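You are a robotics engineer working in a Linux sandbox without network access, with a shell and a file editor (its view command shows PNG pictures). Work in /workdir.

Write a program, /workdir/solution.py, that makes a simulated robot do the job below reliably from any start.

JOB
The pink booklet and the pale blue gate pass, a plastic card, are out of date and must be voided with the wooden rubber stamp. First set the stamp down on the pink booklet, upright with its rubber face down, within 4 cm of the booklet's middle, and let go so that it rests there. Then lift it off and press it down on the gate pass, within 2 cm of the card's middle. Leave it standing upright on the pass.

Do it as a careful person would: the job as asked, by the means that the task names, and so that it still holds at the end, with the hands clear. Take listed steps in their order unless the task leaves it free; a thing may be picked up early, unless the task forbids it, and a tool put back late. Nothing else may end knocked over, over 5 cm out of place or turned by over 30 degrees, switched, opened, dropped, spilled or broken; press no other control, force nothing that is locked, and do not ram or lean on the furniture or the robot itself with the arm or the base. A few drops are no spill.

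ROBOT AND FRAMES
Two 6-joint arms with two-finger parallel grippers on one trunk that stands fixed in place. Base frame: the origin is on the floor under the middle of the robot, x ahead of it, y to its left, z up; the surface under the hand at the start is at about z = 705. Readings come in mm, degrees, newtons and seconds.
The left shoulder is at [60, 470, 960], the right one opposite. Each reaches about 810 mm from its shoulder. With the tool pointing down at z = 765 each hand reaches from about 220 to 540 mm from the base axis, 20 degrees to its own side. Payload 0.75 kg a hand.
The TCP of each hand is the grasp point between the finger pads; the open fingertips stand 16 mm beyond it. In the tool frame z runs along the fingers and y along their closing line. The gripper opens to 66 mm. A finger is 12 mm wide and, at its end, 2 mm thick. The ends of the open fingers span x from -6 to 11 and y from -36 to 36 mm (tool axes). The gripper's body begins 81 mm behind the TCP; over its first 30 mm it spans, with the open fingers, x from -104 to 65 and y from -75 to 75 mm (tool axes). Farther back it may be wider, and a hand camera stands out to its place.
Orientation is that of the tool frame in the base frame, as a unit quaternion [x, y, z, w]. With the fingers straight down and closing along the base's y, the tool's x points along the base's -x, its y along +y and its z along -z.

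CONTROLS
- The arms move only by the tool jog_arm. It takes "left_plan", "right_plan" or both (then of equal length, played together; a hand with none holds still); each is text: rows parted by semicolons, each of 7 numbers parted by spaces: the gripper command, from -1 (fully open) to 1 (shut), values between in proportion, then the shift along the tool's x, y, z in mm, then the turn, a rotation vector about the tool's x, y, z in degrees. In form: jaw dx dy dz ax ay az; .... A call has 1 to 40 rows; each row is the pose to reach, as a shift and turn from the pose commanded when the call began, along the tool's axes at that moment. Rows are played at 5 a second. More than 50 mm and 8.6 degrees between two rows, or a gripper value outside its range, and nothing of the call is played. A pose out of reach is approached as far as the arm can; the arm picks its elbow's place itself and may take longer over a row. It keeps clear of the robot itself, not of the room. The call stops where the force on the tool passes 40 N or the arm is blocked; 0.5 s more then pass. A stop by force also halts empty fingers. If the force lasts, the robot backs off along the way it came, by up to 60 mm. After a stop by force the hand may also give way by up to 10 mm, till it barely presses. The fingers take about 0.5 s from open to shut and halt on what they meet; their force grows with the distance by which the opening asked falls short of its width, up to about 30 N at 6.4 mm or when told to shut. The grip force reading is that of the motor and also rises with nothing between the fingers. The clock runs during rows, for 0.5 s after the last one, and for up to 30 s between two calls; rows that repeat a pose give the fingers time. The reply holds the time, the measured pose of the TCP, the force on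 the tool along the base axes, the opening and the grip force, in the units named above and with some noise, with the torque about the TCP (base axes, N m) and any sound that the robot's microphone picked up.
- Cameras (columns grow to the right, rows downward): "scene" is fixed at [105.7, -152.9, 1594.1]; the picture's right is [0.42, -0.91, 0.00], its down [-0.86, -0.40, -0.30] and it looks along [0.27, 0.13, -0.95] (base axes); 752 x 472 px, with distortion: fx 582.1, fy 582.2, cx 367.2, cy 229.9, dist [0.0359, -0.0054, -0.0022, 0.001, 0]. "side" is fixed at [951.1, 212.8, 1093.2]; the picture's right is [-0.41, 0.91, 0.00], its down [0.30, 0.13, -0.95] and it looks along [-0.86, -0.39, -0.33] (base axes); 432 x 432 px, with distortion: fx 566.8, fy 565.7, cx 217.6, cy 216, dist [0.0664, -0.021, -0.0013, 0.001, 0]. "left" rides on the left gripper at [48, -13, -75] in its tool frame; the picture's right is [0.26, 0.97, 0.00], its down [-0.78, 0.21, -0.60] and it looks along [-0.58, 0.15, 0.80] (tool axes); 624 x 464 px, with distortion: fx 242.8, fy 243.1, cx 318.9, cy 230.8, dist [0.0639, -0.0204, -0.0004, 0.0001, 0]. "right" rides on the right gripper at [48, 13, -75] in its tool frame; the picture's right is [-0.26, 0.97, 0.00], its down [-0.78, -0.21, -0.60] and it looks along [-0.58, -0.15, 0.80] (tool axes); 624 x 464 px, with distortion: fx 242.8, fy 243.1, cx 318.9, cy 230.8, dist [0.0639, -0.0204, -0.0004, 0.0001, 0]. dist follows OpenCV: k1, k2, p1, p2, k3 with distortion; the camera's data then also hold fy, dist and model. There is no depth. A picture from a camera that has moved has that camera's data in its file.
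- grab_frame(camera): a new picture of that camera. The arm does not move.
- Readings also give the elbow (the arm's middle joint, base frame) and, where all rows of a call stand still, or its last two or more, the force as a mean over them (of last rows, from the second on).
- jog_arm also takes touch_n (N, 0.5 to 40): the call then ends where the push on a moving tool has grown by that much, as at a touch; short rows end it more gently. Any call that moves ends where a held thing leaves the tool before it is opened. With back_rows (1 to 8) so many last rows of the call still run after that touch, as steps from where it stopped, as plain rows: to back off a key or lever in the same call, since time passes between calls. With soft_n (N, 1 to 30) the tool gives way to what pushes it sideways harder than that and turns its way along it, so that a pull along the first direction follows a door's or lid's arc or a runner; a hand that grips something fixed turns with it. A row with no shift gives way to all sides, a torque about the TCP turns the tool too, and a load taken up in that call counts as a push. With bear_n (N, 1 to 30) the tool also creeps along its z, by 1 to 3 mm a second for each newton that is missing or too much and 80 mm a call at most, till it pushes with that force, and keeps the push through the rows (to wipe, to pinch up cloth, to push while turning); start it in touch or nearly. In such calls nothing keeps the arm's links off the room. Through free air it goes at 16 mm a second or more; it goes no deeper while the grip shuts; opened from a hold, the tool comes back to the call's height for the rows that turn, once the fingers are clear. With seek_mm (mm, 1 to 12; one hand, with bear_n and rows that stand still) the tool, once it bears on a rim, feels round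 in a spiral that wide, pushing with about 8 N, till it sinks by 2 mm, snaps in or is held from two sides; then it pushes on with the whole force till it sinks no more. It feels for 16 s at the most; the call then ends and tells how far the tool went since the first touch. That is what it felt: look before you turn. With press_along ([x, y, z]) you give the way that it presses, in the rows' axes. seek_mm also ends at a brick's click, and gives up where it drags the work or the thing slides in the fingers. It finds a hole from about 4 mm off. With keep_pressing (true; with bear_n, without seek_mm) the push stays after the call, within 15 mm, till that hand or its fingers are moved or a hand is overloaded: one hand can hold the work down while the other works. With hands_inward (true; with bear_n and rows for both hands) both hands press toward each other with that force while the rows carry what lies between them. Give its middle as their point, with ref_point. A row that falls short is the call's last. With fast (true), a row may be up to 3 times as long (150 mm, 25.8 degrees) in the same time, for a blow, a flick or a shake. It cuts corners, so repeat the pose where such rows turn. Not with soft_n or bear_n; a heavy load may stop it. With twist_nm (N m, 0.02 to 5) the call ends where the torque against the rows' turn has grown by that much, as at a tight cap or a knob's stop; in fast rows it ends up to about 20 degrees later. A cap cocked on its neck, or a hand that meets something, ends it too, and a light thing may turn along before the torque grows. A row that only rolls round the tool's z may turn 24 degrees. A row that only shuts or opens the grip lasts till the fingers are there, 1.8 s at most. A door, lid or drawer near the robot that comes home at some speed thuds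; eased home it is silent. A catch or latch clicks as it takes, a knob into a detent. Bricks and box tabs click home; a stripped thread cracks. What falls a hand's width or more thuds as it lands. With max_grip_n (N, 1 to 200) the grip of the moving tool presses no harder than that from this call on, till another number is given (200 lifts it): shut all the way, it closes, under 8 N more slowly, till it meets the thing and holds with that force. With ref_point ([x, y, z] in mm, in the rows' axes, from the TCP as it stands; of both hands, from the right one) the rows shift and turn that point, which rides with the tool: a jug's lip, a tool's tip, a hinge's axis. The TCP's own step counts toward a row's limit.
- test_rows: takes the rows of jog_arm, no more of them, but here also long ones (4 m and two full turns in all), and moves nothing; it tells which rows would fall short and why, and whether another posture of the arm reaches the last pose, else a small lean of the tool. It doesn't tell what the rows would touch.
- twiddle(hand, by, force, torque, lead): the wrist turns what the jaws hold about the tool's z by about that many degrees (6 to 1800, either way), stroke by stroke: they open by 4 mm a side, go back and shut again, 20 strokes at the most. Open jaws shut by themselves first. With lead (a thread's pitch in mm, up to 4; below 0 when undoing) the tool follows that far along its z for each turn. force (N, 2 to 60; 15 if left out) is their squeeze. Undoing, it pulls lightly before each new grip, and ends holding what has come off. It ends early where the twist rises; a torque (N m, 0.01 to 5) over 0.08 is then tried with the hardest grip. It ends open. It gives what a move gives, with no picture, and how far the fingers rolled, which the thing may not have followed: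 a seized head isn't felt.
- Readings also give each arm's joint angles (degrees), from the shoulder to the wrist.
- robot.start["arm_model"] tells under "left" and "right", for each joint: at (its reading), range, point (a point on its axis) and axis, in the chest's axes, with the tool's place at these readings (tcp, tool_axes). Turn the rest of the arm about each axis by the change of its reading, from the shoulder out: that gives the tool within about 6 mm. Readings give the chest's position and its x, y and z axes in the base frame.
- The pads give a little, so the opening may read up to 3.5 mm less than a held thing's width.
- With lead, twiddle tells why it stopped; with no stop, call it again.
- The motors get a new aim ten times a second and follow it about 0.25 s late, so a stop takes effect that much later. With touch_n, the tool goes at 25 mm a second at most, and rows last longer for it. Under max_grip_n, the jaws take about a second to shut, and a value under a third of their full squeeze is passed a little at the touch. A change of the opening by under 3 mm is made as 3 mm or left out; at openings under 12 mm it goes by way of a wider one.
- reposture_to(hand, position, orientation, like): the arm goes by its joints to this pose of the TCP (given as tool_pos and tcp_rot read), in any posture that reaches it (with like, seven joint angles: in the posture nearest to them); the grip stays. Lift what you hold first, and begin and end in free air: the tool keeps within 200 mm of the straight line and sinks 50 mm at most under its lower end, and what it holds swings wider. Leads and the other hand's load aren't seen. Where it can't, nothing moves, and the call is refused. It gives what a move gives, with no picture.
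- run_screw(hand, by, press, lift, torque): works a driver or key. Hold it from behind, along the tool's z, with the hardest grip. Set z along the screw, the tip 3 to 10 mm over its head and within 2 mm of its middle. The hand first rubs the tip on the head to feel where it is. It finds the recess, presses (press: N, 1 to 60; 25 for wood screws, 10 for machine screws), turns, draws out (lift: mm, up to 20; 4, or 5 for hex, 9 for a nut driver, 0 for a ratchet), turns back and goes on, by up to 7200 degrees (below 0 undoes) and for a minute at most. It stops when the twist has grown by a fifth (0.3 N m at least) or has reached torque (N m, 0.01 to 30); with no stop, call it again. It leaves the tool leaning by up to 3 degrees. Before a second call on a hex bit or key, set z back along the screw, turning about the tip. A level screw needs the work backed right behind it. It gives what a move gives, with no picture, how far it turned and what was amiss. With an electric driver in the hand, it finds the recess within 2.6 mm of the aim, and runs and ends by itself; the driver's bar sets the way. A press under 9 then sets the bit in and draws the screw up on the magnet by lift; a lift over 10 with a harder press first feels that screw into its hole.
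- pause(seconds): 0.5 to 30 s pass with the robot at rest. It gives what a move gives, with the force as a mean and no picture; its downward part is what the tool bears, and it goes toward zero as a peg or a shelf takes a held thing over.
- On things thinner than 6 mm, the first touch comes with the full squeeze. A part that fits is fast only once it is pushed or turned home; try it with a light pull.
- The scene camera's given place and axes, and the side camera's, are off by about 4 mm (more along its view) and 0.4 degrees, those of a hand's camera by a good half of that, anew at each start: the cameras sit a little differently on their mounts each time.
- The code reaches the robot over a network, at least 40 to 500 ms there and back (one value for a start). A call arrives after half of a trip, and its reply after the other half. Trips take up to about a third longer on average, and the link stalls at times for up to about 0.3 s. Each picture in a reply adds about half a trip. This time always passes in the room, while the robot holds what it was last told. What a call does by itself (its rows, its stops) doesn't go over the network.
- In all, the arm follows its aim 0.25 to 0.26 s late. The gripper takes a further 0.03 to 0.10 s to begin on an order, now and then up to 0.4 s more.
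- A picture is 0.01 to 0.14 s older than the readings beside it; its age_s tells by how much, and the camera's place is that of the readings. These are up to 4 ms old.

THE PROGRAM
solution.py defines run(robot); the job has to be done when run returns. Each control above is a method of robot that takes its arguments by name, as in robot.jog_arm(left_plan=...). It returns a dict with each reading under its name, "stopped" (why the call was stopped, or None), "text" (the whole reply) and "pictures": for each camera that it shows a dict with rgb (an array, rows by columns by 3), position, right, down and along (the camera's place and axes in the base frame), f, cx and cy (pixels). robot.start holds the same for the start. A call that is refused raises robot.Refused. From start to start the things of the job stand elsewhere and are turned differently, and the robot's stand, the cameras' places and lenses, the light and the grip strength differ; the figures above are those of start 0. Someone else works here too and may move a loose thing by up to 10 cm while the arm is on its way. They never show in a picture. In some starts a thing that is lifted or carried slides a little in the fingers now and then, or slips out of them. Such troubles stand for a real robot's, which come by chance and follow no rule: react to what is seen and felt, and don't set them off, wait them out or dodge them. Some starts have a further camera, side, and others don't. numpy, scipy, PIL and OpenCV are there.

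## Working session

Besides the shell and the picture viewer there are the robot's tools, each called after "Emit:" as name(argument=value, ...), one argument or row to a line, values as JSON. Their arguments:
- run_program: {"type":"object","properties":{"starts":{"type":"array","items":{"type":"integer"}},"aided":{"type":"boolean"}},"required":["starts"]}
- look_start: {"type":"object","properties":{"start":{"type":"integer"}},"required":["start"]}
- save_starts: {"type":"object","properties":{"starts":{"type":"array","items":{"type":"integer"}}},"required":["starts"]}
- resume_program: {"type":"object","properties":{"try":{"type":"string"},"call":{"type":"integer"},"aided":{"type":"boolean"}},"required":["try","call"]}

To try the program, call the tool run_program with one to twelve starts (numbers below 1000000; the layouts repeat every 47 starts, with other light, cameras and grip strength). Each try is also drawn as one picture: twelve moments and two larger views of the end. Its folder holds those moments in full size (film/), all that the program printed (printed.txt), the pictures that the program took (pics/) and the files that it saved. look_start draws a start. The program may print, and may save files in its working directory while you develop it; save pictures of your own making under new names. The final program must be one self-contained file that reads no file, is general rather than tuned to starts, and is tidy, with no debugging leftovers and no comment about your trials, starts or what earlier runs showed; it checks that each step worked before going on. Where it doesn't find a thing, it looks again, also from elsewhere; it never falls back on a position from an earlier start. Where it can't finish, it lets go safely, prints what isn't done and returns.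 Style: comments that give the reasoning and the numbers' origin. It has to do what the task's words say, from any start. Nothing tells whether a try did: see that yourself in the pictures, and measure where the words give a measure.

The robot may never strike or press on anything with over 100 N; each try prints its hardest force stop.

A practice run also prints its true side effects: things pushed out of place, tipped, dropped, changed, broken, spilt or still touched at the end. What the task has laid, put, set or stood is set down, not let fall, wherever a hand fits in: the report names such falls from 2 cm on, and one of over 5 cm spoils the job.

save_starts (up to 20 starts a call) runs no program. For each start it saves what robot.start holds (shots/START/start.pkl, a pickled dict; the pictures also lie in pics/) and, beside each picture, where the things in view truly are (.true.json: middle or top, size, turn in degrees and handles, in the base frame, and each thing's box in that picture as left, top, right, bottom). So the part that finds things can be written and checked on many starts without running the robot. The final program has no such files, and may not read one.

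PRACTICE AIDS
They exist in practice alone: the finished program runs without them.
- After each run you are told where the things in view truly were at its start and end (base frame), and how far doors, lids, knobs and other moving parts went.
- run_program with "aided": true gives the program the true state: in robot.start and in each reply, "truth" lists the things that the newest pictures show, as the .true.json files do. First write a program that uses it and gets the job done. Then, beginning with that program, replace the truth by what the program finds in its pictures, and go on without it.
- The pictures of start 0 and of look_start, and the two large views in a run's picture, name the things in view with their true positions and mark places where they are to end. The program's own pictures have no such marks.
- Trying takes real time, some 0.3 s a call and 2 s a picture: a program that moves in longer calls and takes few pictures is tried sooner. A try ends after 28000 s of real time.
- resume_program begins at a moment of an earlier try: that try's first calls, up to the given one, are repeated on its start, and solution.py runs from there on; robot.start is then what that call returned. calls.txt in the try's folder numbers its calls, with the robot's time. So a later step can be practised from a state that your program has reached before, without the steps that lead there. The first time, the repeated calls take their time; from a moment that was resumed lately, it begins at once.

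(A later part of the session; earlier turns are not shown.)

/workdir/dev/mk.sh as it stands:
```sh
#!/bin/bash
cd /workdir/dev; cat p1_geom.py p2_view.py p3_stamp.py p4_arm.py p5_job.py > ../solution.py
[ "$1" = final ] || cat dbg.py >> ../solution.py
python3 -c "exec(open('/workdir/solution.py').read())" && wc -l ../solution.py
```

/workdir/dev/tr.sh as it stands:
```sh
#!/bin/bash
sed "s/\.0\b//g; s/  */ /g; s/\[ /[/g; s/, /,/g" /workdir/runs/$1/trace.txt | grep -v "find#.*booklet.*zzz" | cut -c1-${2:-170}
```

```bash
cd /workdir; for r in 216 217; do echo == $r; dev/tr.sh 029_start$r 150 | awk '/^CARRY/{f=1} f; /^MISS/{exit}' | grep -v "find#" | tail -22; done; echo == 215;  dev/tr.sh 029_start215 150 | awk '/^CARRY/{f=1} f; /FAKE/{exit}' | grep -v "find#" | cut -c1-125
```

```text
== 216
 see#7 0.83 d [0 0 0] err [7 -3 -1]
 jog t31 [369 -56 784] F [-6 -11 7] g 27.50 23 j [-1 -37 1] 
 close#8 0.52 tilt 4 d [0 -1 -5] err [-14 11 1] inhand [3 -1 -2] T [383,-69,760] 4
 see#9 NONE
 jog t37 [415 114 837] F [-10 -19 4] g 27.50 23 j [-2 3 2] 
 close#10 0.67 tilt 5 d [0 0 0] err [-13 9 0] inhand [3 -1 -2] T [428,101,814] 3
 !!HOLD [3 -1 -2 -2 5 4] True
 see#11 NONE
SET_DOWN offset [-22 14 2]
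 jog t39 [413 117 829] F [-9 -16 6] g 27.50 23 j [-7 3 7] 
 close#12 0.66 tilt 5 d [0 0 0] err [-9 8 1] inhand [3 -1 -2] T [423,105,806] 3
 jog t41 [414 118 821] F [-6 -17 7] g 27.50 23 j [-10 2 10] 
 jogB t44 [416 121 821] F [-3 -11 10] g 27.50 23 j [-14 1 14] 
 jog t46 [414 121 820] F [0 -2 1] g 27.50 23 j [-14 1 14] 
 close#13 0.67 tilt 5 d [0 0 0] err [-10 8 1] inhand [3 -1 -2] T [423,109,796] 2
 jog t48 [414 120 818] F [2 7 0] g 54.50 0 j [-13 1 13] 
 jog t51 [376 54 870] F [8 14 -7] g 54.50 0 j [-2 -5 2] 
 close#14 0.66 tilt 2 d [-7 3 0] err [-15 9 1] inhand [0 4 88] T [424,109,796] 0
 jog t52 [376 51 900] F [0 0 -10] g 54.50 0 j [-1 0 1] 
 rep t54 [437 -435 908] F [14 1 -7] g 54.50 0 j [0 -15 0] 
 see#15 0.81 d [-3 4 0] err [7 0 0]
MISS booklet 32.02 true [-15 22 1] tilt 0
== 217
 close#6 0.54 tilt 3 d [0 0 0] err [-11 16 -4] inhand [2 0 -2] T [374,-122,763] 1
 see#7 0.82 d [0 2 0] err [-1 1 0]
 jog t30 [409 10 783] F [-6 -11 7] g 26.40 32 j [0 -35 0] 
 close#8 0.53 tilt 3 d [0 1 0] err [-11 16 -4] inhand [1 1 -2] T [419,-7,765] 1
 see#9 0.65 d [0 0 0] err [-1 -1 0]
 jog t36 [469 168 828] F [-12 -27 5] g 26.40 32 j [-5 2 5] 
 close#10 0.58 tilt 3 d [0 -1 -1] err [-10 12 -5] inhand [2 0 -2] T [476,155,811] 2
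 see#11 NONE
SET_DOWN offset [-10 15 -4]
 jog t38 [468 169 824] F [-3 -6 5] g 26.40 33 j [-5 1 4] 
 close#12 0.57 tilt 3 d [-1 0 -1] err [-10 11 -5] inhand [3 1 -2] T [475,156,807] 2
 jog t39 [467 169 814] F [-5 -13 6] g 26.40 32 j [-5 1 5] 
 jogB t43 [468 171 814] F [-8 -20 10] g 26.40 33 j [-5 0 5] 
 jog t44 [468 171 813] F [10 26 -3] g 26.40 32 j [-5 0 5] 
 close#13 0.55 tilt 3 d [0 0 1] err [-10 12 -5] inhand [2 1 -2] T [475,158,797] 2
 jog t46 [466 169 809] F [0 2 -2] g 54.50 0 j [-5 0 5] 
 jog t48 [424 104 862] F [12 16 -8] g 54.50 0 j [-1 -13 2] 
 close#14 0.68 tilt 4 d [-8 4 -2] err [-15 12 -6] inhand [16 4 89] T [475,158,796] 0
 jog t50 [423 103 905] F [-2 -1 -9] g 54.50 0 j [-2 -9 2] 
 rep t52 [437 -435 910] F [12 3 -4] g 54.50 0 j [0 -14 0] 
 see#15 0.80 d [0 9 0] err [-2 2 0]
MISS booklet 29.90 true [-14 23 1] tilt 0
== 215
CARRY offset [-6 -6 -7]
 jog t28 [225 -16 776] F [9 10 -12] g 27.00 23 j [-101 -60 39] 
 close#6 0.53 tilt 3 d [0 0 0] err [-4 -3 -7] inhand [-2 0 -2] T [229,-14,764] 0
 see#7 0.78 d [0 2 0] err [2 4 0]
 jog t30 [252 2 775] F [8 8 -13] g 27.00 23 j [-68 -45 30] 
 close#8 0.55 tilt 4 d [0 1 0] err [-8 1 -6] inhand [-2 0 -1] T [260,1,761] 1
 see#9 0.74 d [4 -4 0] err [2 2 1]
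 jog t36 [376 98 826] F [-9 -16 5] g 27.00 24 j [2 -11 -2] 
 close#10 0.56 tilt 4 d [-1 -1 0] err [-8 7 -3] inhand [-2 0 -1] T [383,91,810] 2
 see#11 0.66 d [-3 -12 0] err [-2 -2 4]
 jog t38 [380 108 826] F [-8 -15 5] g 27.00 24 j [0 -10 0] 
 close#12 0.58 tilt 4 d [0 0 1] err [-9 7 -3] inhand [-3 0 -2] T [387,101,811] 2
 see#13 0.67 d [-2 -3 0] err [-4 -2 4]
SET_DOWN offset [-6 6 -7]
 jog t39 [379 112 816] F [-6 -15 6] g 27.00 23 j [2 -10 -1] 
 close#14 0.55 tilt 5 d [0 -1 0] err [-8 7 -3] inhand [-3 0 -2] T [386,104,800] 2
 jog t41 [378 114 812] F [-6 -10 8] g 27.00 23 j [-1 -12 1] 
 jogB t44 [379 115 812] F [-6 -9 9] g 27.00 23 j [-2 -13 1] 
 jog t45 [378 115 812] F [0 1 1] g 27.00 24 j [-2 -12 1] 
 close#15 0.55 tilt 3 d [0 0 0] err [-9 8 -4] inhand [-2 0 -2] T [387,108,796] 1
 jog t47 [379 114 810] F [4 5 -2] g 54.10 0 j [0 -12 0] 
 jog t50 [343 45 864] F [8 14 -8] g 54.10 0 j [1 -17 0] 
 close#16 0.63 tilt 2 d [-4 0 1] err [-13 4 -6] inhand [9 7 89] T [386,108,796] 0
 jog t51 [342 44 904] F [2 -1 -8] g 54.10 0 j [2 -12 -2] 
 rep t53 [438 -435 910] F [12 1 -6] g 54.10 0 j [1 -15 0] 
 see#17 0.76 d [8 9 0] err [0 4 0]
MISS booklet 22.74 true [-3 21 1] tilt 0
PRINT The stamp stands 23 mm from the middle of the booklet.
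PICK_UP offset [-6 6 -6]
 rep t55 [344 48 922] F [-6 -13 3] g 54.10 0 j [-1 -6 0] 
 jog t57 [341 48 849] F [1 2 5] g 54.10 0 j [2 -16 -2] 
 close#19 0.63 tilt 2 d [-7 -7 0] err [-13 4 -6] inhand [-6 3 80] T [386,108,796] 0
 jog t59 [350 75 809] F [-6 -12 6] g 54.10 0 j [-1 -18 1] 
 jog t60 [352 79 812] F [0 -3 -10] g 54.10 0 j [0 -17 0] 
 close#20 0.65 tilt 2 d [2 3 0] err [-11 7 -5] inhand [-23 -3 36] T [386,108,796] 0
 jog t62 [372 118 804] F [-10 -15 6] g 54.10 0 j [0 -11 0] 
 jog t63 [374 116 806] F [10 18 -10] g 54.10 0 j [0 -11 0] 
 jog t64 [375 118 810] F [-3 -3 -9] g 54.10 0 j [0 -11 0] 
 close#21 0.58 tilt 3 d [3 0 2] err [-8 7 -4] inhand [-3 -4 -3] T [386,108,796] 0
 jog t66 [376 118 812] F [-1 -1 -2] g 26.90 23 j [1 -10 -1] 
 close#22 0.55 tilt 4 d [-2 2 1] err [-8 7 -4] inhand [-2 0 -2] T [384,110,797] 1
CARRY offset [-8 3 -4]
 jog t68 [376 117 829] F [10 14 -9] g 28.50 0 j [2 -8 -2] 
 close#23 0.56 tilt 4 d [-1 -1 -1] err [-9 7 -3] inhand [-1 0 -2] T [384,108,813] 2
SET_DOWN offset [-8 3 -4]
 jog t69 [376 119 816] F [-7 -15 5] g 27.00 24 j [0 -9 -1] 
 close#24 0.54 tilt 4 d [1 1 0] err [-9 7 -3] inhand [-2 0 -2] T [384,111,800] 2
 jog t70 [376 121 813] F [-9 -14 9] g 27.00 24 j [-2 -11 2] 
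 jogB t74 [377 121 813] F [-8 -12 8] g 27.00 24 j [-2 -11 2] 
 jog t75 [377 121 812] F [2 7 -2] g 27.00 24 j [-2 -11 2] 
 close#25 0.54 tilt 3 d [0 0 0] err [-8 7 -4] inhand [-1 0 -2] T [386,113,796] 1
 jog t76 [377 120 811] F [3 9 -4] g 54.10 0 j [-2 -11 2] 
 jog t79 [343 53 867] F [8 12 -9] g 54.10 0 j [0 -17 0] 
 close#26 0.63 tilt 2 d [-5 0 -2] err [-14 4 -6] inhand [13 4 88] T [386,113,796] 0
!!PRINT Trying again: the stamp slid in the fingers.
SURVEY offset [-8 3 -6]
 jog t80 [343 52 867] F [7 12 -10] g 54.10 0 j [0 -17 0] 
 jog t82 [342 52 905] F [0 -2 -9] g 54.10 0 j [1 -11 -1] 
 rep t84 [438 -436 910] F [12 2 -5] g 54.10 0 j [0 -15 0] 
 findS#27 0.76 tilt 0 [386 117 796] err [0 4 0]
PICK_UP offset [-8 3 -6]
 rep t86 [341 49 924] F [-6 -12 1] g 54.10 0 j [-1 -6 1] 
 jog t88 [339 49 850] F [3 2 5] g 54.10 0 j [1 -16 -1] 
 close#29 0.61 tilt 1 d [-6 -2 0] err [-13 4 -6] inhand [-8 3 84] T [386,113,796] 0
 jog t90 [350 79 807] F [-5 -14 6] g 54.10 0 j [0 -17 0] 
 jog t92 [352 83 811] F [0 -2 -7] g 54.10 0 j [0 -18 0] 
 jog t93 [351 81 816] F [6 13 -11] g 54.10 0 j [0 -17 0] 
 close#30 0.66 tilt 2 d [2 2 0] err [-12 6 -5] inhand [-20 -3 39] T [386,113,796] 0
 jog t95 [371 122 803] F [-8 -15 5] g 54.10 0 j [-2 -10 2] 
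 jog t96 [374 121 806] F [10 17 -11] g 54.10 0 j [0 -11 0] 
 jog t97 [375 121 812] F [1 -1 -8] g 54.10 0 j [2 -10 -1] 
 close#31 0.56 tilt 4 d [3 1 2] err [-9 7 -4] inhand [-2 -2 -1] T [386,113,796] 0
 jog t99 [375 122 814] F [-2 0 -1] g 27.40 23 j [0 -10 0] 
 close#32 0.55 tilt 4 d [-3 2 1] err [-8 7 -4] inhand [-1 0 -1] T [383,115,797] 1
CARRY offset [-9 3 -4]
 jog t100 [373 119 828] F [9 16 -11] g 27.40 24 j [0 -8 0] 
 close#33 0.59 tilt 5 d [0 0 0] err [-9 7 -4] inhand [-2 0 -1] T [382,112,812] 2
 see#34 0.69 d [-2 -3 0] err [-2 -1 0]
 jog t106 [330 -49 781] F [-6 -7 9] g 27.40 24 j [-20 -41 8] 
 close#35 0.48 tilt 4 d [0 0 -1] err [-10 7 -4] inhand [-1 0 -1] T [340,-56,764] 2
 see#36 0.71 d [3 2 0] err [1 1 0]
 jog t108 [319 -87 782] F [6 8 -12] g 27.40 24 j [-30 -46 9] 
 close#37 0.49 tilt 5 d [0 0 0] err [-10 6 -4] inhand [-1 0 -1] T [329,-94,766] 3
 see#38 0.74 d [2 2 0] err [2 2 -1]
 jog t112 [370 -15 780] F [-5 -10 6] g 27.40 24 j [-1 -32 0] 
 close#39 0.49 tilt 5 d [0 0 0] err [-10 9 -3] inhand [-2 0 -1] T [380,-25,763] 3
 see#40 0.69 d [-2 -3 0] err [0 2 1]
 !!MOVED B [387,88,756] [388,97,762] -138.00 -140.00 7
 jog t114 [371 -11 789] F [3 4 -11] g 27.40 24 j [0 -31 35] 
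 !!MOVED B [388,97,762] [387,99,756] -140.00 -143.00 0
 jog t116 [372 -11 790] F [5 5 -9] g 40.30 0 j [0 -31 35] 
!!FAKE dropped 1
```

```bash
cd /workdir; dev/mk.sh final; cp solution.py dev/final_v2.py
```

```text
990 ../solution.py
```

Emit:
run_program(
  starts=[220,221,222,223,224,225,226,227,228,229,230,231],
)

```text
start 220: the program ran to its end; ended at 141 s after 105 calls; force stops 0; side effects: none; picture: runs/030_start220/film.png
truly, at the start (base frame, mm): rubber stamp middle [307.0, -143.0, 744.0], turned -90.0 degrees; pink booklet middle [388.0, 84.0, 756.0], turned -138.0 degrees; expired gate pass middle [384.0, -203.0, 706.0], turned 48.0 degrees; sketch book middle [418.0, 262.0, 883.0], turned -91.0 degrees; garden catalogue middle [425.0, 276.0, 868.0], turned -91.0 degrees; drafting tape middle [530.0, -415.0, 714.0], turned -90.0 degrees; rural architecture book middle [424.0, 290.0, 860.0], turned -91.0 degrees; bin bag roll middle [282.0, 198.0, 738.0], turned -93.0 degrees; stove catalogue middle [428.0, 303.0, 858.0], turned -91.0 degrees; eraser middle [510.0, -485.0, 711.0], turned -20.0 degrees; filled bin bag middle [615.0, -165.0, 781.0]; magazine file middle [418.0, 303.0, 862.0], turned -91.0 degrees; clutch pencil middle [540.0, -570.0, 710.0], turned 2.0 degrees; drafting machine beam middle [588.0, 108.0, 740.0], slid to 0.0 (shut -420.0, open 20.0); bin bag roll tail middle [245.0, 302.0, 710.0], its own corners [[206.0, 367.0, 705.0], [199.0, 247.0, 710.0], [284.0, 242.0, 708.0], [290.0, 362.0, 705.0]], 96% lying open; drawing lamp upper arm middle [733.0, -9.0, 1080.0], turned to -0.0 degrees (shut -5.0, open 35.0)
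truly, at the end (base frame, mm): rubber stamp middle [385.0, 100.0, 796.0], turned -107.0 degrees; pink booklet middle [388.0, 85.0, 756.0], turned -138.0 degrees; expired gate pass middle [384.0, -203.0, 706.0], turned 48.0 degrees; bin bag roll middle [282.0, 198.0, 738.0], turned -93.0 degrees; sketch book middle [418.0, 262.0, 883.0], turned -91.0 degrees; garden catalogue middle [425.0, 276.0, 868.0], turned -91.0 degrees; rural architecture book middle [424.0, 290.0, 860.0], turned -91.0 degrees; stove catalogue middle [428.0, 303.0, 858.0], turned -91.0 degrees; magazine file middle [418.0, 303.0, 862.0], turned -91.0 degrees; drafting machine beam middle [588.0, 109.0, 740.0], slid to -0.1 (shut -420.0, open 20.0); bin bag roll tail middle [245.0, 302.0, 710.0], its own corners [[206.0, 367.0, 705.0], [199.0, 247.0, 710.0], [284.0, 242.0, 708.0], [290.0, 362.0, 705.0]], 96% lying open; filled bin bag middle [615.0, -165.0, 781.0]; folded drafting arm protractor head middle [432.0, 615.0, 766.0], turned to -0.0 degrees (shut -45.0, open 45.0); drawing lamp upper arm middle [733.0, -9.0, 1080.0], turned to -0.0 degrees (shut -5.0, open 35.0)
truly, parts that move: drafting machine beam slides from -420 (shut) to 20 (open) mm: 0 at the start, -0.1 to 0 on the way, -0.1 at the end; drawing lamp upper arm turns from -5 (shut) to 35 (open) degrees: -0 at the start, -0 to -0 on the way, -0 at the end; folded drafting arm protractor head turns from -45 (shut) to 45 (open) degrees: -0 at the start, -0 to -0 on the way, -0 at the end; calculator clear key slides from 0 (shut) to 3 (open) mm: -0 at the start, -0 to -0 on the way, -0 at the end; calculator zero key slides from 0 (shut) to 3 (open) mm: -0 at the start, -0 to -0 on the way, -0 at the end; calculator equals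 key slides from 0 (shut) to 3 (open) mm: -0 at the start, -0 to -0 on the way, -0 at the end; calculator three key slides from 0 (shut) to 3 (open) mm: -0 at the start, -0 to -0 on the way, -0 at the end
The stamp stands 13 mm from the middle of the booklet.
Trying again: the stamp has been moved.
Trying again: the stamp has been moved.
Trying again: the stamp has been moved.
Trying again: the stamp has been moved.
Trying again: the stamp has been moved.
Trying again: the stamp has been moved.
Trying again: the stamp has been moved.
Trying again: the stamp has been moved.
Trying again: the stamp has been moved.
Trying again: the stamp has been moved.
Not stamped: the gate pass, as the stamp could not be set on the gate pass.

start 221: the program ran to its end; ended at 103 s after 78 calls; force stops 0; side effects: none; picture: runs/030_start221/film.png
truly, at the start (base frame, mm): rubber stamp middle [359.0, -141.0, 744.0], turned -90.0 degrees; pink booklet middle [388.0, 34.0, 756.0], turned -138.0 degrees; expired gate pass middle [311.0, -237.0, 706.0], turned -42.0 degrees; sketch book middle [418.0, 213.0, 883.0], turned -91.0 degrees; rural architecture book middle [424.0, 240.0, 860.0], turned -91.0 degrees; stair catalogue middle [426.0, 288.0, 860.0], turned -91.0 degrees; magazine file middle [418.0, 253.0, 862.0], turned -91.0 degrees; filled bin bag middle [615.0, -215.0, 781.0]; bin bag roll middle [282.0, 148.0, 738.0], turned -93.0 degrees; drafting tape middle [530.0, -465.0, 714.0], turned -90.0 degrees; drafting machine beam middle [588.0, 59.0, 740.0], slid to 0.0 (shut -420.0, open 20.0); bin bag roll tail middle [245.0, 252.0, 710.0], its own corners [[205.0, 317.0, 705.0], [199.0, 197.0, 710.0], [284.0, 192.0, 708.0], [290.0,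 312.0, 705.0]], 96% lying open; drawing lamp upper arm middle [733.0, -59.0, 1080.0], turned to -0.0 degrees (shut -5.0, open 35.0); clutch pencil middle [540.0, -620.0, 710.0], turned 2.0 degrees
truly, at the end (base frame, mm): rubber stamp middle [316.0, -242.0, 745.0], turned -69.0 degrees; pink booklet middle [387.0, 36.0, 756.0], turned -138.0 degrees; expired gate pass middle [313.0, -239.0, 706.0], turned -42.0 degrees; drafting tape middle [530.0, -465.0, 714.0], turned -90.0 degrees; eraser middle [510.0, -535.0, 711.0], turned -20.0 degrees; clutch pencil middle [540.0, -620.0, 710.0], turned 2.0 degrees; clutch pencil middle [540.0, -650.0, 710.0], turned -3.0 degrees; filled bin bag middle [615.0, -215.0, 781.0]; stair catalogue middle [426.0, 288.0, 860.0], turned -91.0 degrees; roof light catalogue middle [433.0, 276.0, 853.0], turned -91.0 degrees; calculator four key middle [542.0, -721.0, 722.0], slid to -0.0 (shut 0.0, open 3.0); ironwork catalogue middle [431.0, 264.0, 855.0], turned -91.0 degrees; stove catalogue middle [428.0, 253.0, 858.0], turned -91.0 degrees; sketch book middle [418.0, 213.0, 883.0], turned -91.0 degrees; calculator seven key middle [568.0, -722.0, 722.0], slid to -0.0 (shut 0.0, open 3.0); rural architecture book middle [424.0, 240.0, 860.0], turned -91.0 degrees
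truly, parts that move: drafting machine beam slides from -420 (shut) to 20 (open) mm: 0 at the start, -0.1 to 0 on the way, -0.1 at the end; drawing lamp upper arm turns from -5 (shut) to 35 (open) degrees: -0 at the start, -0 to -0 on the way, -0 at the end; calculator clear key slides from 0 (shut) to 3 (open) mm: -0 at the start, -0 to -0 on the way, -0 at the end; calculator zero key slides from 0 (shut) to 3 (open) mm: -0 at the start, -0 to -0 on the way, -0 at the end; calculator equals key slides from 0 (shut) to 3 (open) mm: -0 at the start, -0 to -0 on the way, -0 at the end; folded drafting arm protractor head turns from -45 (shut) to 45 (open) degrees: -0 at the start, -0 to -0 on the way, -0 at the end; calculator four key slides from 0 (shut) to 3 (open) mm: -0 at the start, -0 to -0 on the way, -0 at the end; calculator seven key slides from 0 (shut) to 3 (open) mm: -0 at the start, -0 to -0 on the way, -0 at the end
The stamp stands 22 mm from the middle of the booklet.
The stamp stands 7 mm from the middle of the gate pass.

start 222: the program ran to its end; ended at 113 s after 73 calls; force stops 0; side effects: none; picture: runs/030_start222/film.png
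truly, at the start (base frame, mm): rubber stamp middle [345.0, -181.0, 744.0], turned -90.0 degrees; pink booklet middle [438.0, 34.0, 756.0], turned -138.0 degrees; expired gate pass middle [430.0, -168.0, 706.0], turned 159.0 degrees; sketch book middle [468.0, 212.0, 883.0], turned -91.0 degrees; garden catalogue middle [475.0, 226.0, 868.0], turned -91.0 degrees; rural architecture book middle [474.0, 240.0, 860.0], turned -91.0 degrees; stove catalogue middle [478.0, 253.0, 858.0], turned -91.0 degrees; ironwork catalogue middle [481.0, 264.0, 855.0], turned -91.0 degrees; roof light catalogue middle [483.0, 276.0, 853.0], turned -91.0 degrees; magazine file middle [468.0, 253.0, 862.0], turned -91.0 degrees; stair catalogue middle [476.0, 288.0, 860.0], turned -91.0 degrees; bin bag roll middle [332.0, 148.0, 738.0], turned -93.0 degrees; casement catalogue middle [481.0, 296.0, 858.0], turned -91.0 degrees; filled bin bag middle [665.0, -215.0, 781.0]; bin bag roll tail middle [295.0, 252.0, 710.0], its own corners [[255.0, 317.0, 705.0], [249.0, 197.0, 710.0], [334.0, 192.0, 708.0], [340.0, 312.0, 705.0]], 96% lying open; drafting machine beam middle [638.0, 58.0, 740.0], slid to 0.0 (shut -420.0, open 20.0)
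truly, at the end (base frame, mm): rubber stamp middle [426.0, -165.0, 745.0], turned -112.0 degrees; pink booklet middle [439.0, 35.0, 756.0], turned -138.0 degrees; expired gate pass middle [430.0, -168.0, 706.0], turned 159.0 degrees; drafting tape middle [580.0, -465.0, 714.0], turned -90.0 degrees; eraser middle [560.0, -535.0, 711.0], turned -20.0 degrees; clutch pencil middle [590.0, -620.0, 710.0], turned 2.0 degrees; clutch pencil middle [590.0, -650.0, 710.0], turned -3.0 degrees; filled bin bag middle [665.0, -215.0, 781.0]; stair catalogue middle [476.0, 288.0, 860.0], turned -91.0 degrees; casement catalogue middle [481.0, 296.0, 858.0], turned -91.0 degrees; calculator one key middle [566.0, -719.0, 722.0], slid to -0.0 (shut 0.0, open 3.0); roof light catalogue middle [483.0, 276.0, 853.0], turned -91.0 degrees; ironwork catalogue middle [481.0, 264.0, 855.0], turned -91.0 degrees; stove catalogue middle [478.0, 253.0, 858.0], turned -91.0 degrees; calculator four key middle [592.0, -721.0, 722.0], slid to -0.0 (shut 0.0, open 3.0); sketch book middle [468.0, 212.0, 883.0], turned -91.0 degrees
truly, parts that move: drafting machine beam slides from -420 (shut) to 20 (open) mm: 0 at the start, -0.1 to 0 on the way, -0.1 at the end; calculator clear key slides from 0 (shut) to 3 (open) mm: -0 at the start, -0 to -0 on the way, -0 at the end; calculator one key slides from 0 (shut) to 3 (open) mm: -0 at the start, -0 to -0 on the way, -0 at the end; calculator zero key slides from 0 (shut) to 3 (open) mm: -0 at the start, -0 to -0 on the way, -0 at the end; calculator four key slides from 0 (shut) to 3 (open) mm: -0 at the start, -0 to -0 on the way, -0 at the end
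The stamp stands 14 mm from the middle of the booklet.
The stamp stands 4 mm from the middle of the gate pass.

start 223: the program ran to its end; ended at 92 s after 76 calls; force stops 0; side effects: none; picture: runs/030_start223/film.png
truly, at the start (base frame, mm): rubber stamp middle [326.0, 1.0, 744.0], turned -90.0 degrees; pink booklet middle [488.0, 134.0, 756.0], turned -138.0 degrees; expired gate pass middle [505.0, -51.0, 706.0], turned 120.0 degrees; sketch book middle [523.0, 306.0, 883.0], turned -88.0 degrees; garden catalogue middle [527.0, 323.0, 868.0], turned -89.0 degrees; rural architecture book middle [525.0, 336.0, 860.0], turned -89.0 degrees; stove catalogue middle [529.0, 349.0, 858.0], turned -89.0 degrees; ironwork catalogue middle [532.0, 360.0, 855.0], turned -89.0 degrees; stair catalogue middle [526.0, 384.0, 860.0], turned -89.0 degrees; roof light catalogue middle [534.0, 373.0, 853.0], turned -89.0 degrees; casement catalogue middle [531.0, 393.0, 858.0], turned -89.0 degrees; magazine file middle [519.0, 348.0, 862.0], turned -89.0 degrees; bin bag roll middle [382.0, 248.0, 738.0], turned -93.0 degrees; bin bag roll tail middle [345.0, 353.0, 709.0], its own corners [[305.0, 417.0, 705.0], [299.0, 297.0, 710.0], [384.0, 292.0, 708.0], [390.0, 413.0, 705.0]], 96% lying open; drafting machine beam middle [688.0, 158.0, 740.0], slid to 0.0 (shut -420.0, open 20.0); filled bin bag middle [715.0, -115.0, 781.0]
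truly, at the end (base frame, mm): rubber stamp middle [510.0, -46.0, 745.0], turned -117.0 degrees; pink booklet middle [489.0, 135.0, 756.0], turned -138.0 degrees; expired gate pass middle [505.0, -51.0, 706.0], turned 120.0 degrees; eraser middle [610.0, -435.0, 711.0], turned -20.0 degrees; drafting tape middle [630.0, -365.0, 714.0], turned -90.0 degrees; clutch pencil middle [640.0, -520.0, 710.0], turned 2.0 degrees; calculator clear key middle [590.0, -617.0, 722.0], slid to -0.0 (shut 0.0, open 3.0); clutch pencil middle [640.0, -550.0, 710.0], turned -3.0 degrees; calculator one key middle [616.0, -619.0, 722.0], slid to -0.0 (shut 0.0, open 3.0); calculator zero key middle [588.0, -643.0, 722.0], slid to -0.0 (shut 0.0, open 3.0); calculator two key middle [614.0, -645.0, 722.0], slid to -0.0 (shut 0.0, open 3.0); calculator four key middle [642.0, -621.0, 722.0], slid to -0.0 (shut 0.0, open 3.0); calculator equals key middle [586.0, -669.0, 722.0], slid to -0.0 (shut 0.0, open 3.0); calculator five key middle [640.0, -647.0, 722.0], slid to -0.0 (shut 0.0, open 3.0); calculator three key middle [612.0, -671.0, 722.0], slid to -0.0 (shut 0.0, open 3.0); stair catalogue middle [526.0, 384.0, 860.0], turned -89.0 degrees
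truly, parts that move: drafting machine beam slides from -420 (shut) to 20 (open) mm: 0 at the start, 0 to 0 on the way, -0 at the end; calculator clear key slides from 0 (shut) to 3 (open) mm: -0 at the start, -0 to -0 on the way, -0 at the end; calculator one key slides from 0 (shut) to 3 (open) mm: -0 at the start, -0 to -0 on the way, -0 at the end; calculator four key slides from 0 (shut) to 3 (open) mm: -0 at the start, -0 to -0 on the way, -0 at the end; calculator seven key slides from 0 (shut) to 3 (open) mm: -0 at the start, -0 to -0 on the way, -0 at the end; calculator zero key slides from 0 (shut) to 3 (open) mm: -0 at the start, -0 to -0 on the way, -0 at the end; calculator two key slides from 0 (shut) to 3 (open) mm: -0 at the start, -0 to -0 on the way, -0 at the end; calculator equals key slides from 0 (shut) to 3 (open) mm: -0 at the start, -0 to -0 on the way, -0 at the end
The stamp stands 17 mm from the middle of the booklet.
The stamp stands 7 mm from the middle of the gate pass.

start 224: the program ran to its end; ended at 115 s after 74 calls; force stops 0; side effects: none; picture: runs/030_start224/film.png
truly, at the start (base frame, mm): rubber stamp middle [356.0, -230.0, 744.0], turned -90.0 degrees; pink booklet middle [388.0, 34.0, 756.0], turned -138.0 degrees; expired gate pass middle [404.0, -148.0, 706.0], turned 42.0 degrees; sketch book middle [418.0, 213.0, 883.0], turned -91.0 degrees; rural architecture book middle [424.0, 240.0, 860.0], turned -91.0 degrees; ironwork catalogue middle [431.0, 264.0, 855.0], turned -91.0 degrees; bin bag roll middle [282.0, 148.0, 738.0], turned -93.0 degrees; magazine file middle [418.0, 253.0, 862.0], turned -91.0 degrees; roof light catalogue middle [433.0, 276.0, 853.0], turned -91.0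 degrees; stair catalogue middle [426.0, 288.0, 860.0], turned -91.0 degrees; drafting tape middle [530.0, -465.0, 714.0], turned -90.0 degrees; filled bin bag middle [615.0, -215.0, 781.0]; eraser middle [510.0, -535.0, 711.0], turned -20.0 degrees; drafting machine beam middle [588.0, 59.0, 740.0], slid to 0.0 (shut -420.0, open 20.0); bin bag roll tail middle [245.0, 252.0, 710.0], its own corners [[205.0, 317.0, 705.0], [199.0, 197.0, 710.0], [284.0, 192.0, 708.0], [290.0, 312.0, 705.0]], 96% lying open; clutch pencil middle [540.0, -620.0, 710.0], turned 2.0 degrees
truly, at the end (base frame, mm): rubber stamp middle [408.0, -145.0, 745.0], turned -103.0 degrees; pink booklet middle [387.0, 33.0, 756.0], turned -138.0 degrees; expired gate pass middle [404.0, -148.0, 706.0], turned 42.0 degrees; drafting tape middle [530.0, -465.0, 714.0], turned -90.0 degrees; clutch pencil middle [540.0, -620.0, 710.0], turned 2.0 degrees; filled bin bag middle [615.0, -215.0, 781.0]; clutch pencil middle [540.0, -650.0, 710.0], turned -3.0 degrees; casement catalogue middle [431.0, 296.0, 858.0], turned -91.0 degrees; stair catalogue middle [426.0, 288.0, 860.0], turned -91.0 degrees; roof light catalogue middle [433.0, 276.0, 853.0], turned -91.0 degrees; ironwork catalogue middle [431.0, 264.0, 855.0], turned -91.0 degrees; sketch book middle [418.0, 213.0, 883.0], turned -91.0 degrees; rural architecture book middle [424.0, 240.0, 860.0], turned -91.0 degrees; technical pen middle [665.0, -660.0, 711.0], turned -82.0 degrees; scale ruler middle [730.0, -580.0, 716.0], turned -86.0 degrees; magazine file middle [418.0, 253.0, 862.0], turned -91.0 degrees
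truly, parts that move: drafting machine beam slides from -420 (shut) to 20 (open) mm: 0 at the start, 0 to 0.1 on the way, 0.1 at the end; folded drafting arm protractor head turns from -45 (shut) to 45 (open) degrees: -0 at the start, -0 to -0 on the way, -0 at the end; calculator clear key slides from 0 (shut) to 3 (open) mm: -0 at the start, -0 to -0 on the way, -0 at the end; calculator one key slides from 0 (shut) to 3 (open) mm: -0 at the start, -0 to -0 on the way, -0 at the end; calculator four key slides from 0 (shut) to 3 (open) mm: -0 at the start, -0 to -0 on the way, -0 at the end; drawing lamp upper arm turns from -5 (shut) to 35 (open) degrees: -0 at the start, -0 to -0 on the way, -0 at the end
The stamp stands 18 mm from the middle of the booklet.
The stamp stands 5 mm from the middle of the gate pass.

start 225: the program ran to its end; ended at 112 s after 78 calls; force stops 0; side effects: none; picture: runs/030_start225/film.png
truly, at the start (base frame, mm): rubber stamp middle [386.0, -84.0, 744.0], turned -90.0 degrees; pink booklet middle [488.0, 84.0, 756.0], turned -138.0 degrees; expired gate pass middle [479.0, -64.0, 706.0], turned -6.0 degrees; sketch book middle [518.0, 263.0, 883.0], turned -91.0 degrees; garden catalogue middle [525.0, 276.0, 868.0], turned -91.0 degrees; bin bag roll middle [382.0, 198.0, 738.0], turned -93.0 degrees; rural architecture book middle [524.0, 290.0, 860.0], turned -91.0 degrees; roof light catalogue middle [533.0, 326.0, 853.0], turned -91.0 degrees; stair catalogue middle [526.0, 338.0, 860.0], turned -91.0 degrees; magazine file middle [518.0, 303.0, 862.0], turned -91.0 degrees; bin bag roll tail middle [345.0, 302.0, 710.0], its own corners [[305.0, 367.0, 705.0], [299.0, 247.0, 710.0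], [384.0, 242.0, 708.0], [390.0, 362.0, 705.0]], 96% lying open; filled bin bag middle [715.0, -165.0, 781.0]; drafting machine beam middle [688.0, 109.0, 740.0], slid to 0.0 (shut -420.0, open 20.0)
truly, at the end (base frame, mm): rubber stamp middle [481.0, -62.0, 745.0], turned -93.0 degrees; pink booklet middle [489.0, 87.0, 756.0], turned -138.0 degrees; expired gate pass middle [479.0, -64.0, 706.0], turned -6.0 degrees; eraser middle [610.0, -485.0, 711.0], turned -20.0 degrees; drafting tape middle [630.0, -415.0, 714.0], turned -90.0 degrees; clutch pencil middle [640.0, -570.0, 710.0], turned 2.0 degrees; clutch pencil middle [640.0, -600.0, 710.0], turned -3.0 degrees; calculator clear key middle [590.0, -667.0, 722.0], slid to -0.0 (shut 0.0, open 3.0); stair catalogue middle [526.0, 338.0, 860.0], turned -91.0 degrees; sketch book middle [518.0, 263.0, 883.0], turned -91.0 degrees; calculator one key middle [616.0, -669.0, 722.0], slid to -0.0 (shut 0.0, open 3.0); roof light catalogue middle [533.0, 326.0, 853.0], turned -91.0 degrees; calculator zero key middle [588.0, -693.0, 722.0], slid to -0.0 (shut 0.0, open 3.0); rural architecture book middle [524.0, 290.0, 860.0], turned -91.0 degrees; garden catalogue middle [525.0, 276.0, 868.0], turned -91.0 degrees; calculator four key middle [642.0, -671.0, 722.0], slid to -0.0 (shut 0.0, open 3.0)
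truly, parts that move: drafting machine beam slides from -420 (shut) to 20 (open) mm: 0 at the start, -0.1 to 0 on the way, -0 at the end; calculator plus key slides from 0 (shut) to 3 (open) mm: -0 at the start, -0 to -0 on the way, -0 at the end; drawing lamp upper arm turns from -5 (shut) to 35 (open) degrees: -0 at the start, -0 to -0 on the way, -0 at the end; calculator clear key slides from 0 (shut) to 3 (open) mm: -0 at the start, -0 to -0 on the way, -0 at the end; calculator one key slides from 0 (shut) to 3 (open) mm: -0 at the start, -0 to -0 on the way, -0 at the end; calculator zero key slides from 0 (shut) to 3 (open) mm: -0 at the start, -0 to -0 on the way, -0 at the end; calculator four key slides from 0 (shut) to 3 (open) mm: -0 at the start, -0 to -0 on the way, -0 at the end
The stamp stands 19 mm from the middle of the booklet.
The stamp stands 3 mm from the middle of the gate pass.

start 226: the program ran to its end; ended at 111 s after 78 calls; force stops 0; side effects: none; picture: runs/030_start226/film.png
truly, at the start (base frame, mm): rubber stamp middle [279.0, -181.0, 744.0], turned -90.0 degrees; pink booklet middle [388.0, 84.0, 756.0], turned -138.0 degrees; expired gate pass middle [399.0, -131.0, 706.0], turned 21.0 degrees; sketch book middle [418.0, 263.0, 883.0], turned -91.0 degrees; stove catalogue middle [428.0, 303.0, 858.0], turned -91.0 degrees; drafting tape middle [530.0, -415.0, 714.0], turned -90.0 degrees; ironwork catalogue middle [431.0, 314.0, 855.0], turned -91.0 degrees; filled bin bag middle [615.0, -165.0, 781.0]; bin bag roll middle [282.0, 198.0, 738.0], turned -93.0 degrees; roof light catalogue middle [433.0, 326.0, 853.0], turned -91.0 degrees; magazine file middle [418.0, 303.0, 862.0], turned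 -91.0 degrees; stair catalogue middle [426.0, 338.0, 860.0], turned -91.0 degrees; eraser middle [510.0, -485.0, 711.0], turned -20.0 degrees; casement catalogue middle [431.0, 346.0, 858.0], turned -91.0 degrees; drafting machine beam middle [588.0, 109.0, 740.0], slid to 0.0 (shut -420.0, open 20.0); drawing lamp upper arm middle [733.0, -9.0, 1080.0], turned to -0.0 degrees (shut -5.0, open 35.0)
truly, at the end (base frame, mm): rubber stamp middle [402.0, -132.0, 745.0], turned -131.0 degrees; pink booklet middle [389.0, 85.0, 756.0], turned -138.0 degrees; expired gate pass middle [399.0, -131.0, 706.0], turned 21.0 degrees; drafting tape middle [530.0, -415.0, 714.0], turned -90.0 degrees; eraser middle [510.0, -485.0, 711.0], turned -20.0 degrees; clutch pencil middle [540.0, -570.0, 710.0], turned 2.0 degrees; clutch pencil middle [540.0, -600.0, 710.0], turned -3.0 degrees; calculator clear key middle [490.0, -667.0, 722.0], slid to -0.0 (shut 0.0, open 3.0); calculator one key middle [516.0, -669.0, 722.0], slid to -0.0 (shut 0.0, open 3.0); stair catalogue middle [426.0, 338.0, 860.0], turned -91.0 degrees; casement catalogue middle [431.0, 346.0, 858.0], turned -91.0 degrees; calculator four key middle [542.0, -671.0, 722.0], slid to -0.0 (shut 0.0, open 3.0); roof light catalogue middle [433.0, 326.0, 853.0], turned -91.0 degrees; sketch book middle [418.0, 263.0, 883.0], turned -91.0 degrees; ironwork catalogue middle [431.0, 314.0, 855.0], turned -91.0 degrees; calculator seven key middle [568.0, -672.0, 722.0], slid to -0.0 (shut 0.0, open 3.0)
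truly, parts that move: drafting machine beam slides from -420 (shut) to 20 (open) mm: 0 at the start, -0.1 to 0 on the way, -0 at the end; drawing lamp upper arm turns from -5 (shut) to 35 (open) degrees: -0 at the start, -0 to -0 on the way, -0 at the end; folded drafting arm protractor head turns from -45 (shut) to 45 (open) degrees: -0 at the start, -0 to -0 on the way, -0 at the end; calculator clear key slides from 0 (shut) to 3 (open) mm: -0 at the start, -0 to -0 on the way, -0 at the end; calculator one key slides from 0 (shut) to 3 (open) mm: -0 at the start, -0 to -0 on the way, -0 at the end; calculator four key slides from 0 (shut) to 3 (open) mm: -0 at the start, -0 to -0 on the way, -0 at the end; calculator zero key slides from 0 (shut) to 3 (open) mm: -0 at the start, -0 to -0 on the way, -0 at the end; calculator two key slides from 0 (shut) to 3 (open) mm: -0 at the start, -0 to -0 on the way, -0 at the end
The stamp stands 12 mm from the middle of the booklet.
The stamp stands 3 mm from the middle of the gate pass.

start 227: the program ran to its end; ended at 93 s after 79 calls; force stops 0; side effects: none; picture: runs/030_start227/film.png
truly, at the start (base frame, mm): rubber stamp middle [387.0, -49.0, 744.0], turned -90.0 degrees; pink booklet middle [438.0, 134.0, 756.0], turned -138.0 degrees; expired gate pass middle [370.0, -157.0, 706.0], turned 80.0 degrees; sketch book middle [468.0, 313.0, 883.0], turned -91.0 degrees; bin bag roll middle [332.0, 248.0, 738.0], turned -93.0 degrees; garden catalogue middle [475.0, 326.0, 868.0], turned -91.0 degrees; magazine file middle [468.0, 353.0, 862.0], turned -91.0 degrees; filled bin bag middle [665.0, -115.0, 781.0]; stair catalogue middle [476.0, 388.0, 860.0], turned -91.0 degrees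; drafting tape middle [580.0, -365.0, 714.0], turned -90.0 degrees; bin bag roll tail middle [295.0, 352.0, 710.0], its own corners [[255.0, 417.0, 705.0], [249.0, 297.0, 710.0], [334.0, 292.0, 708.0], [340.0, 412.0, 705.0]], 96% lying open; drafting machine beam middle [638.0, 159.0, 740.0], slid to 0.0 (shut -420.0, open 20.0); eraser middle [560.0, -435.0, 711.0], turned -20.0 degrees
truly, at the end (base frame, mm): rubber stamp middle [370.0, -156.0, 745.0], turned -80.0 degrees; pink booklet middle [440.0, 138.0, 756.0], turned -138.0 degrees; expired gate pass middle [370.0, -157.0, 706.0], turned 80.0 degrees; eraser middle [560.0, -435.0, 711.0], turned -20.0 degrees; drafting tape middle [580.0, -365.0, 714.0], turned -90.0 degrees; clutch pencil middle [590.0, -520.0, 710.0], turned 2.0 degrees; calculator clear key middle [540.0, -617.0, 722.0], slid to -0.0 (shut 0.0, open 3.0); clutch pencil middle [590.0, -550.0, 710.0], turned -3.0 degrees; calculator one key middle [566.0, -619.0, 722.0], slid to -0.0 (shut 0.0, open 3.0); calculator zero key middle [538.0, -643.0, 722.0], slid to -0.0 (shut 0.0, open 3.0); calculator four key middle [592.0, -621.0, 722.0], slid to -0.0 (shut 0.0, open 3.0); calculator two key middle [564.0, -645.0, 722.0], slid to -0.0 (shut 0.0, open 3.0); calculator equals key middle [536.0, -669.0, 722.0], slid to -0.0 (shut 0.0, open 3.0); calculator five key middle [590.0, -647.0, 722.0], slid to -0.0 (shut 0.0, open 3.0); calculator seven key middle [618.0, -622.0, 722.0], slid to -0.0 (shut 0.0, open 3.0); calculator three key middle [562.0, -671.0, 722.0], slid to -0.0 (shut 0.0, open 3.0)
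truly, parts that move: drafting machine beam slides from -420 (shut) to 20 (open) mm: 0 at the start, -0.1 to 0 on the way, -0 at the end; calculator seven key slides from 0 (shut) to 3 (open) mm: -0 at the start, -0 to -0 on the way, -0 at the end; calculator eight key slides from 0 (shut) to 3 (open) mm: -0 at the start, -0 to -0 on the way, -0 at the end; calculator nine key slides from 0 (shut) to 3 (open) mm: -0 at the start, -0 to -0 on the way, -0 at the end; calculator divide key slides from 0 (shut) to 3 (open) mm: -0 at the start, -0 to -0 on the way, -0 at the end; drawing lamp upper arm turns from -5 (shut) to 35 (open) degrees: -0 at the start, -0 to -0 on the way, -0 at the end; calculator clear key slides from 0 (shut) to 3 (open) mm: -0 at the start, -0 to -0 on the way, -0 at the end; calculator one key slides from 0 (shut) to 3 (open) mm: -0 at the start, -0 to -0 on the way, -0 at the end
The stamp stands 23 mm from the middle of the booklet.
The stamp stands 1 mm from the middle of the gate pass.

start 228: the program ran to its end; ended at 106 s after 82 calls; force stops 0; side effects: none; picture: runs/030_start228/film.png
truly, at the start (base frame, mm): rubber stamp middle [261.0, 39.0, 744.0], turned -90.0 degrees; pink booklet middle [438.0, 134.0, 756.0], turned -138.0 degrees; expired gate pass middle [429.0, -174.0, 706.0], turned -155.0 degrees; sketch book middle [468.0, 312.0, 883.0], turned -91.0 degrees; rural architecture book middle [474.0, 340.0, 860.0], turned -91.0 degrees; bin bag roll middle [332.0, 248.0, 738.0], turned -93.0 degrees; stair catalogue middle [476.0, 388.0, 860.0], turned -91.0 degrees; magazine file middle [468.0, 353.0, 862.0], turned -91.0 degrees; filled bin bag middle [665.0, -115.0, 781.0]; bin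 bag roll tail middle [295.0, 352.0, 710.0], its own corners [[256.0, 417.0, 705.0], [249.0, 297.0, 710.0], [334.0, 292.0, 708.0], [340.0, 412.0, 705.0]], 96% lying open; drafting tape middle [580.0, -365.0, 714.0], turned -90.0 degrees; drafting machine beam middle [638.0, 158.0, 740.0], slid to 0.0 (shut -420.0, open 20.0); eraser middle [560.0, -435.0, 711.0], turned -20.0 degrees
truly, at the end (base frame, mm): rubber stamp middle [426.0, -172.0, 745.0], turned -149.0 degrees; pink booklet middle [439.0, 135.0, 756.0], turned -138.0 degrees; expired gate pass middle [429.0, -174.0, 706.0], turned -155.0 degrees; eraser middle [560.0, -435.0, 711.0], turned -20.0 degrees; drafting tape middle [580.0, -365.0, 714.0], turned -90.0 degrees; clutch pencil middle [590.0, -520.0, 710.0], turned 2.0 degrees; clutch pencil middle [590.0, -550.0, 710.0], turned -3.0 degrees; calculator clear key middle [540.0, -617.0, 722.0], slid to -0.0 (shut 0.0, open 3.0); calculator one key middle [566.0, -619.0, 722.0], slid to -0.0 (shut 0.0, open 3.0); calculator zero key middle [538.0, -643.0, 722.0], slid to -0.0 (shut 0.0, open 3.0); calculator four key middle [592.0, -621.0, 722.0], slid to -0.0 (shut 0.0, open 3.0); calculator two key middle [564.0, -645.0, 722.0], slid to -0.0 (shut 0.0, open 3.0); calculator equals key middle [536.0, -669.0, 722.0], slid to -0.0 (shut 0.0, open 3.0); stair catalogue middle [476.0, 388.0, 860.0], turned -91.0 degrees; sketch book middle [468.0, 312.0, 883.0], turned -91.0 degrees; calculator five key middle [590.0, -647.0, 722.0], slid to -0.0 (shut 0.0, open 3.0)
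truly, parts that move: drafting machine beam slides from -420 (shut) to 20 (open) mm: 0 at the start, -0.1 to 0 on the way, 0 at the end; drawing lamp upper arm turns from -5 (shut) to 35 (open) degrees: -0 at the start, -0 to -0 on the way, -0 at the end; calculator clear key slides from 0 (shut) to 3 (open) mm: -0 at the start, -0 to -0 on the way, -0 at the end; calculator one key slides from 0 (shut) to 3 (open) mm: -0 at the start, -0 to -0 on the way, -0 at the end; calculator zero key slides from 0 (shut) to 3 (open) mm: -0 at the start, -0 to -0 on the way, -0 at the end; calculator four key slides from 0 (shut) to 3 (open) mm: -0 at the start, -0 to -0 on the way, -0 at the end; calculator two key slides from 0 (shut) to 3 (open) mm: -0 at the start, -0 to -0 on the way, -0 at the end; calculator equals key slides from 0 (shut) to 3 (open) mm: -0 at the start, -0 to -0 on the way, -0 at the end
The stamp stands 18 mm from the middle of the booklet.
The stamp stands 2 mm from the middle of the gate pass.

start 229: the program ran to its end; ended at 119 s after 79 calls; force stops 0; side effects: none; picture: runs/030_start229/film.png
truly, at the start (base frame, mm): rubber stamp middle [284.0, -85.0, 744.0], turned -90.0 degrees; pink booklet middle [438.0, 84.0, 756.0], turned -138.0 degrees; expired gate pass middle [346.0, -204.0, 706.0], turned -11.0 degrees; sketch book middle [468.0, 263.0, 883.0], turned -91.0 degrees; bin bag roll middle [332.0, 198.0, 738.0], turned -93.0 degrees; stove catalogue middle [478.0, 303.0, 858.0], turned -91.0 degrees; magazine file middle [468.0, 303.0, 862.0], turned -91.0 degrees; stair catalogue middle [476.0, 338.0, 860.0], turned -91.0 degrees; drafting tape middle [580.0, -415.0, 714.0], turned -90.0 degrees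; eraser middle [560.0, -485.0, 711.0], turned -20.0 degrees; bin bag roll tail middle [295.0, 302.0, 710.0], its own corners [[255.0, 367.0, 705.0], [249.0, 247.0, 710.0], [334.0, 242.0, 708.0], [340.0, 362.0, 705.0]], 96% lying open; filled bin bag middle [665.0, -165.0, 781.0]; drafting machine beam middle [638.0, 109.0, 740.0], slid to 0.0 (shut -420.0, open 20.0)
truly, at the end (base frame, mm): rubber stamp middle [346.0, -207.0, 745.0], turned -112.0 degrees; pink booklet middle [440.0, 85.0, 756.0], turned -138.0 degrees; expired gate pass middle [346.0, -204.0, 706.0], turned -11.0 degrees; eraser middle [560.0, -485.0, 711.0], turned -20.0 degrees; drafting tape middle [580.0, -415.0, 714.0], turned -90.0 degrees; clutch pencil middle [590.0, -570.0, 710.0], turned 2.0 degrees; clutch pencil middle [590.0, -600.0, 710.0], turned -3.0 degrees; calculator clear key middle [540.0, -667.0, 722.0], slid to -0.0 (shut 0.0, open 3.0); stair catalogue middle [476.0, 338.0, 860.0], turned -91.0 degrees; calculator one key middle [566.0, -669.0, 722.0], slid to -0.0 (shut 0.0, open 3.0); sketch book middle [468.0, 263.0, 883.0], turned -91.0 degrees; calculator four key middle [592.0, -671.0, 722.0], slid to -0.0 (shut 0.0, open 3.0); stove catalogue middle [478.0, 303.0, 858.0], turned -91.0 degrees; calculator two key middle [564.0, -695.0, 722.0], slid to -0.0 (shut 0.0, open 3.0); calculator seven key middle [618.0, -672.0, 722.0], slid to -0.0 (shut 0.0, open 3.0); calculator five key middle [590.0, -697.0, 722.0], slid to -0.0 (shut 0.0, open 3.0)
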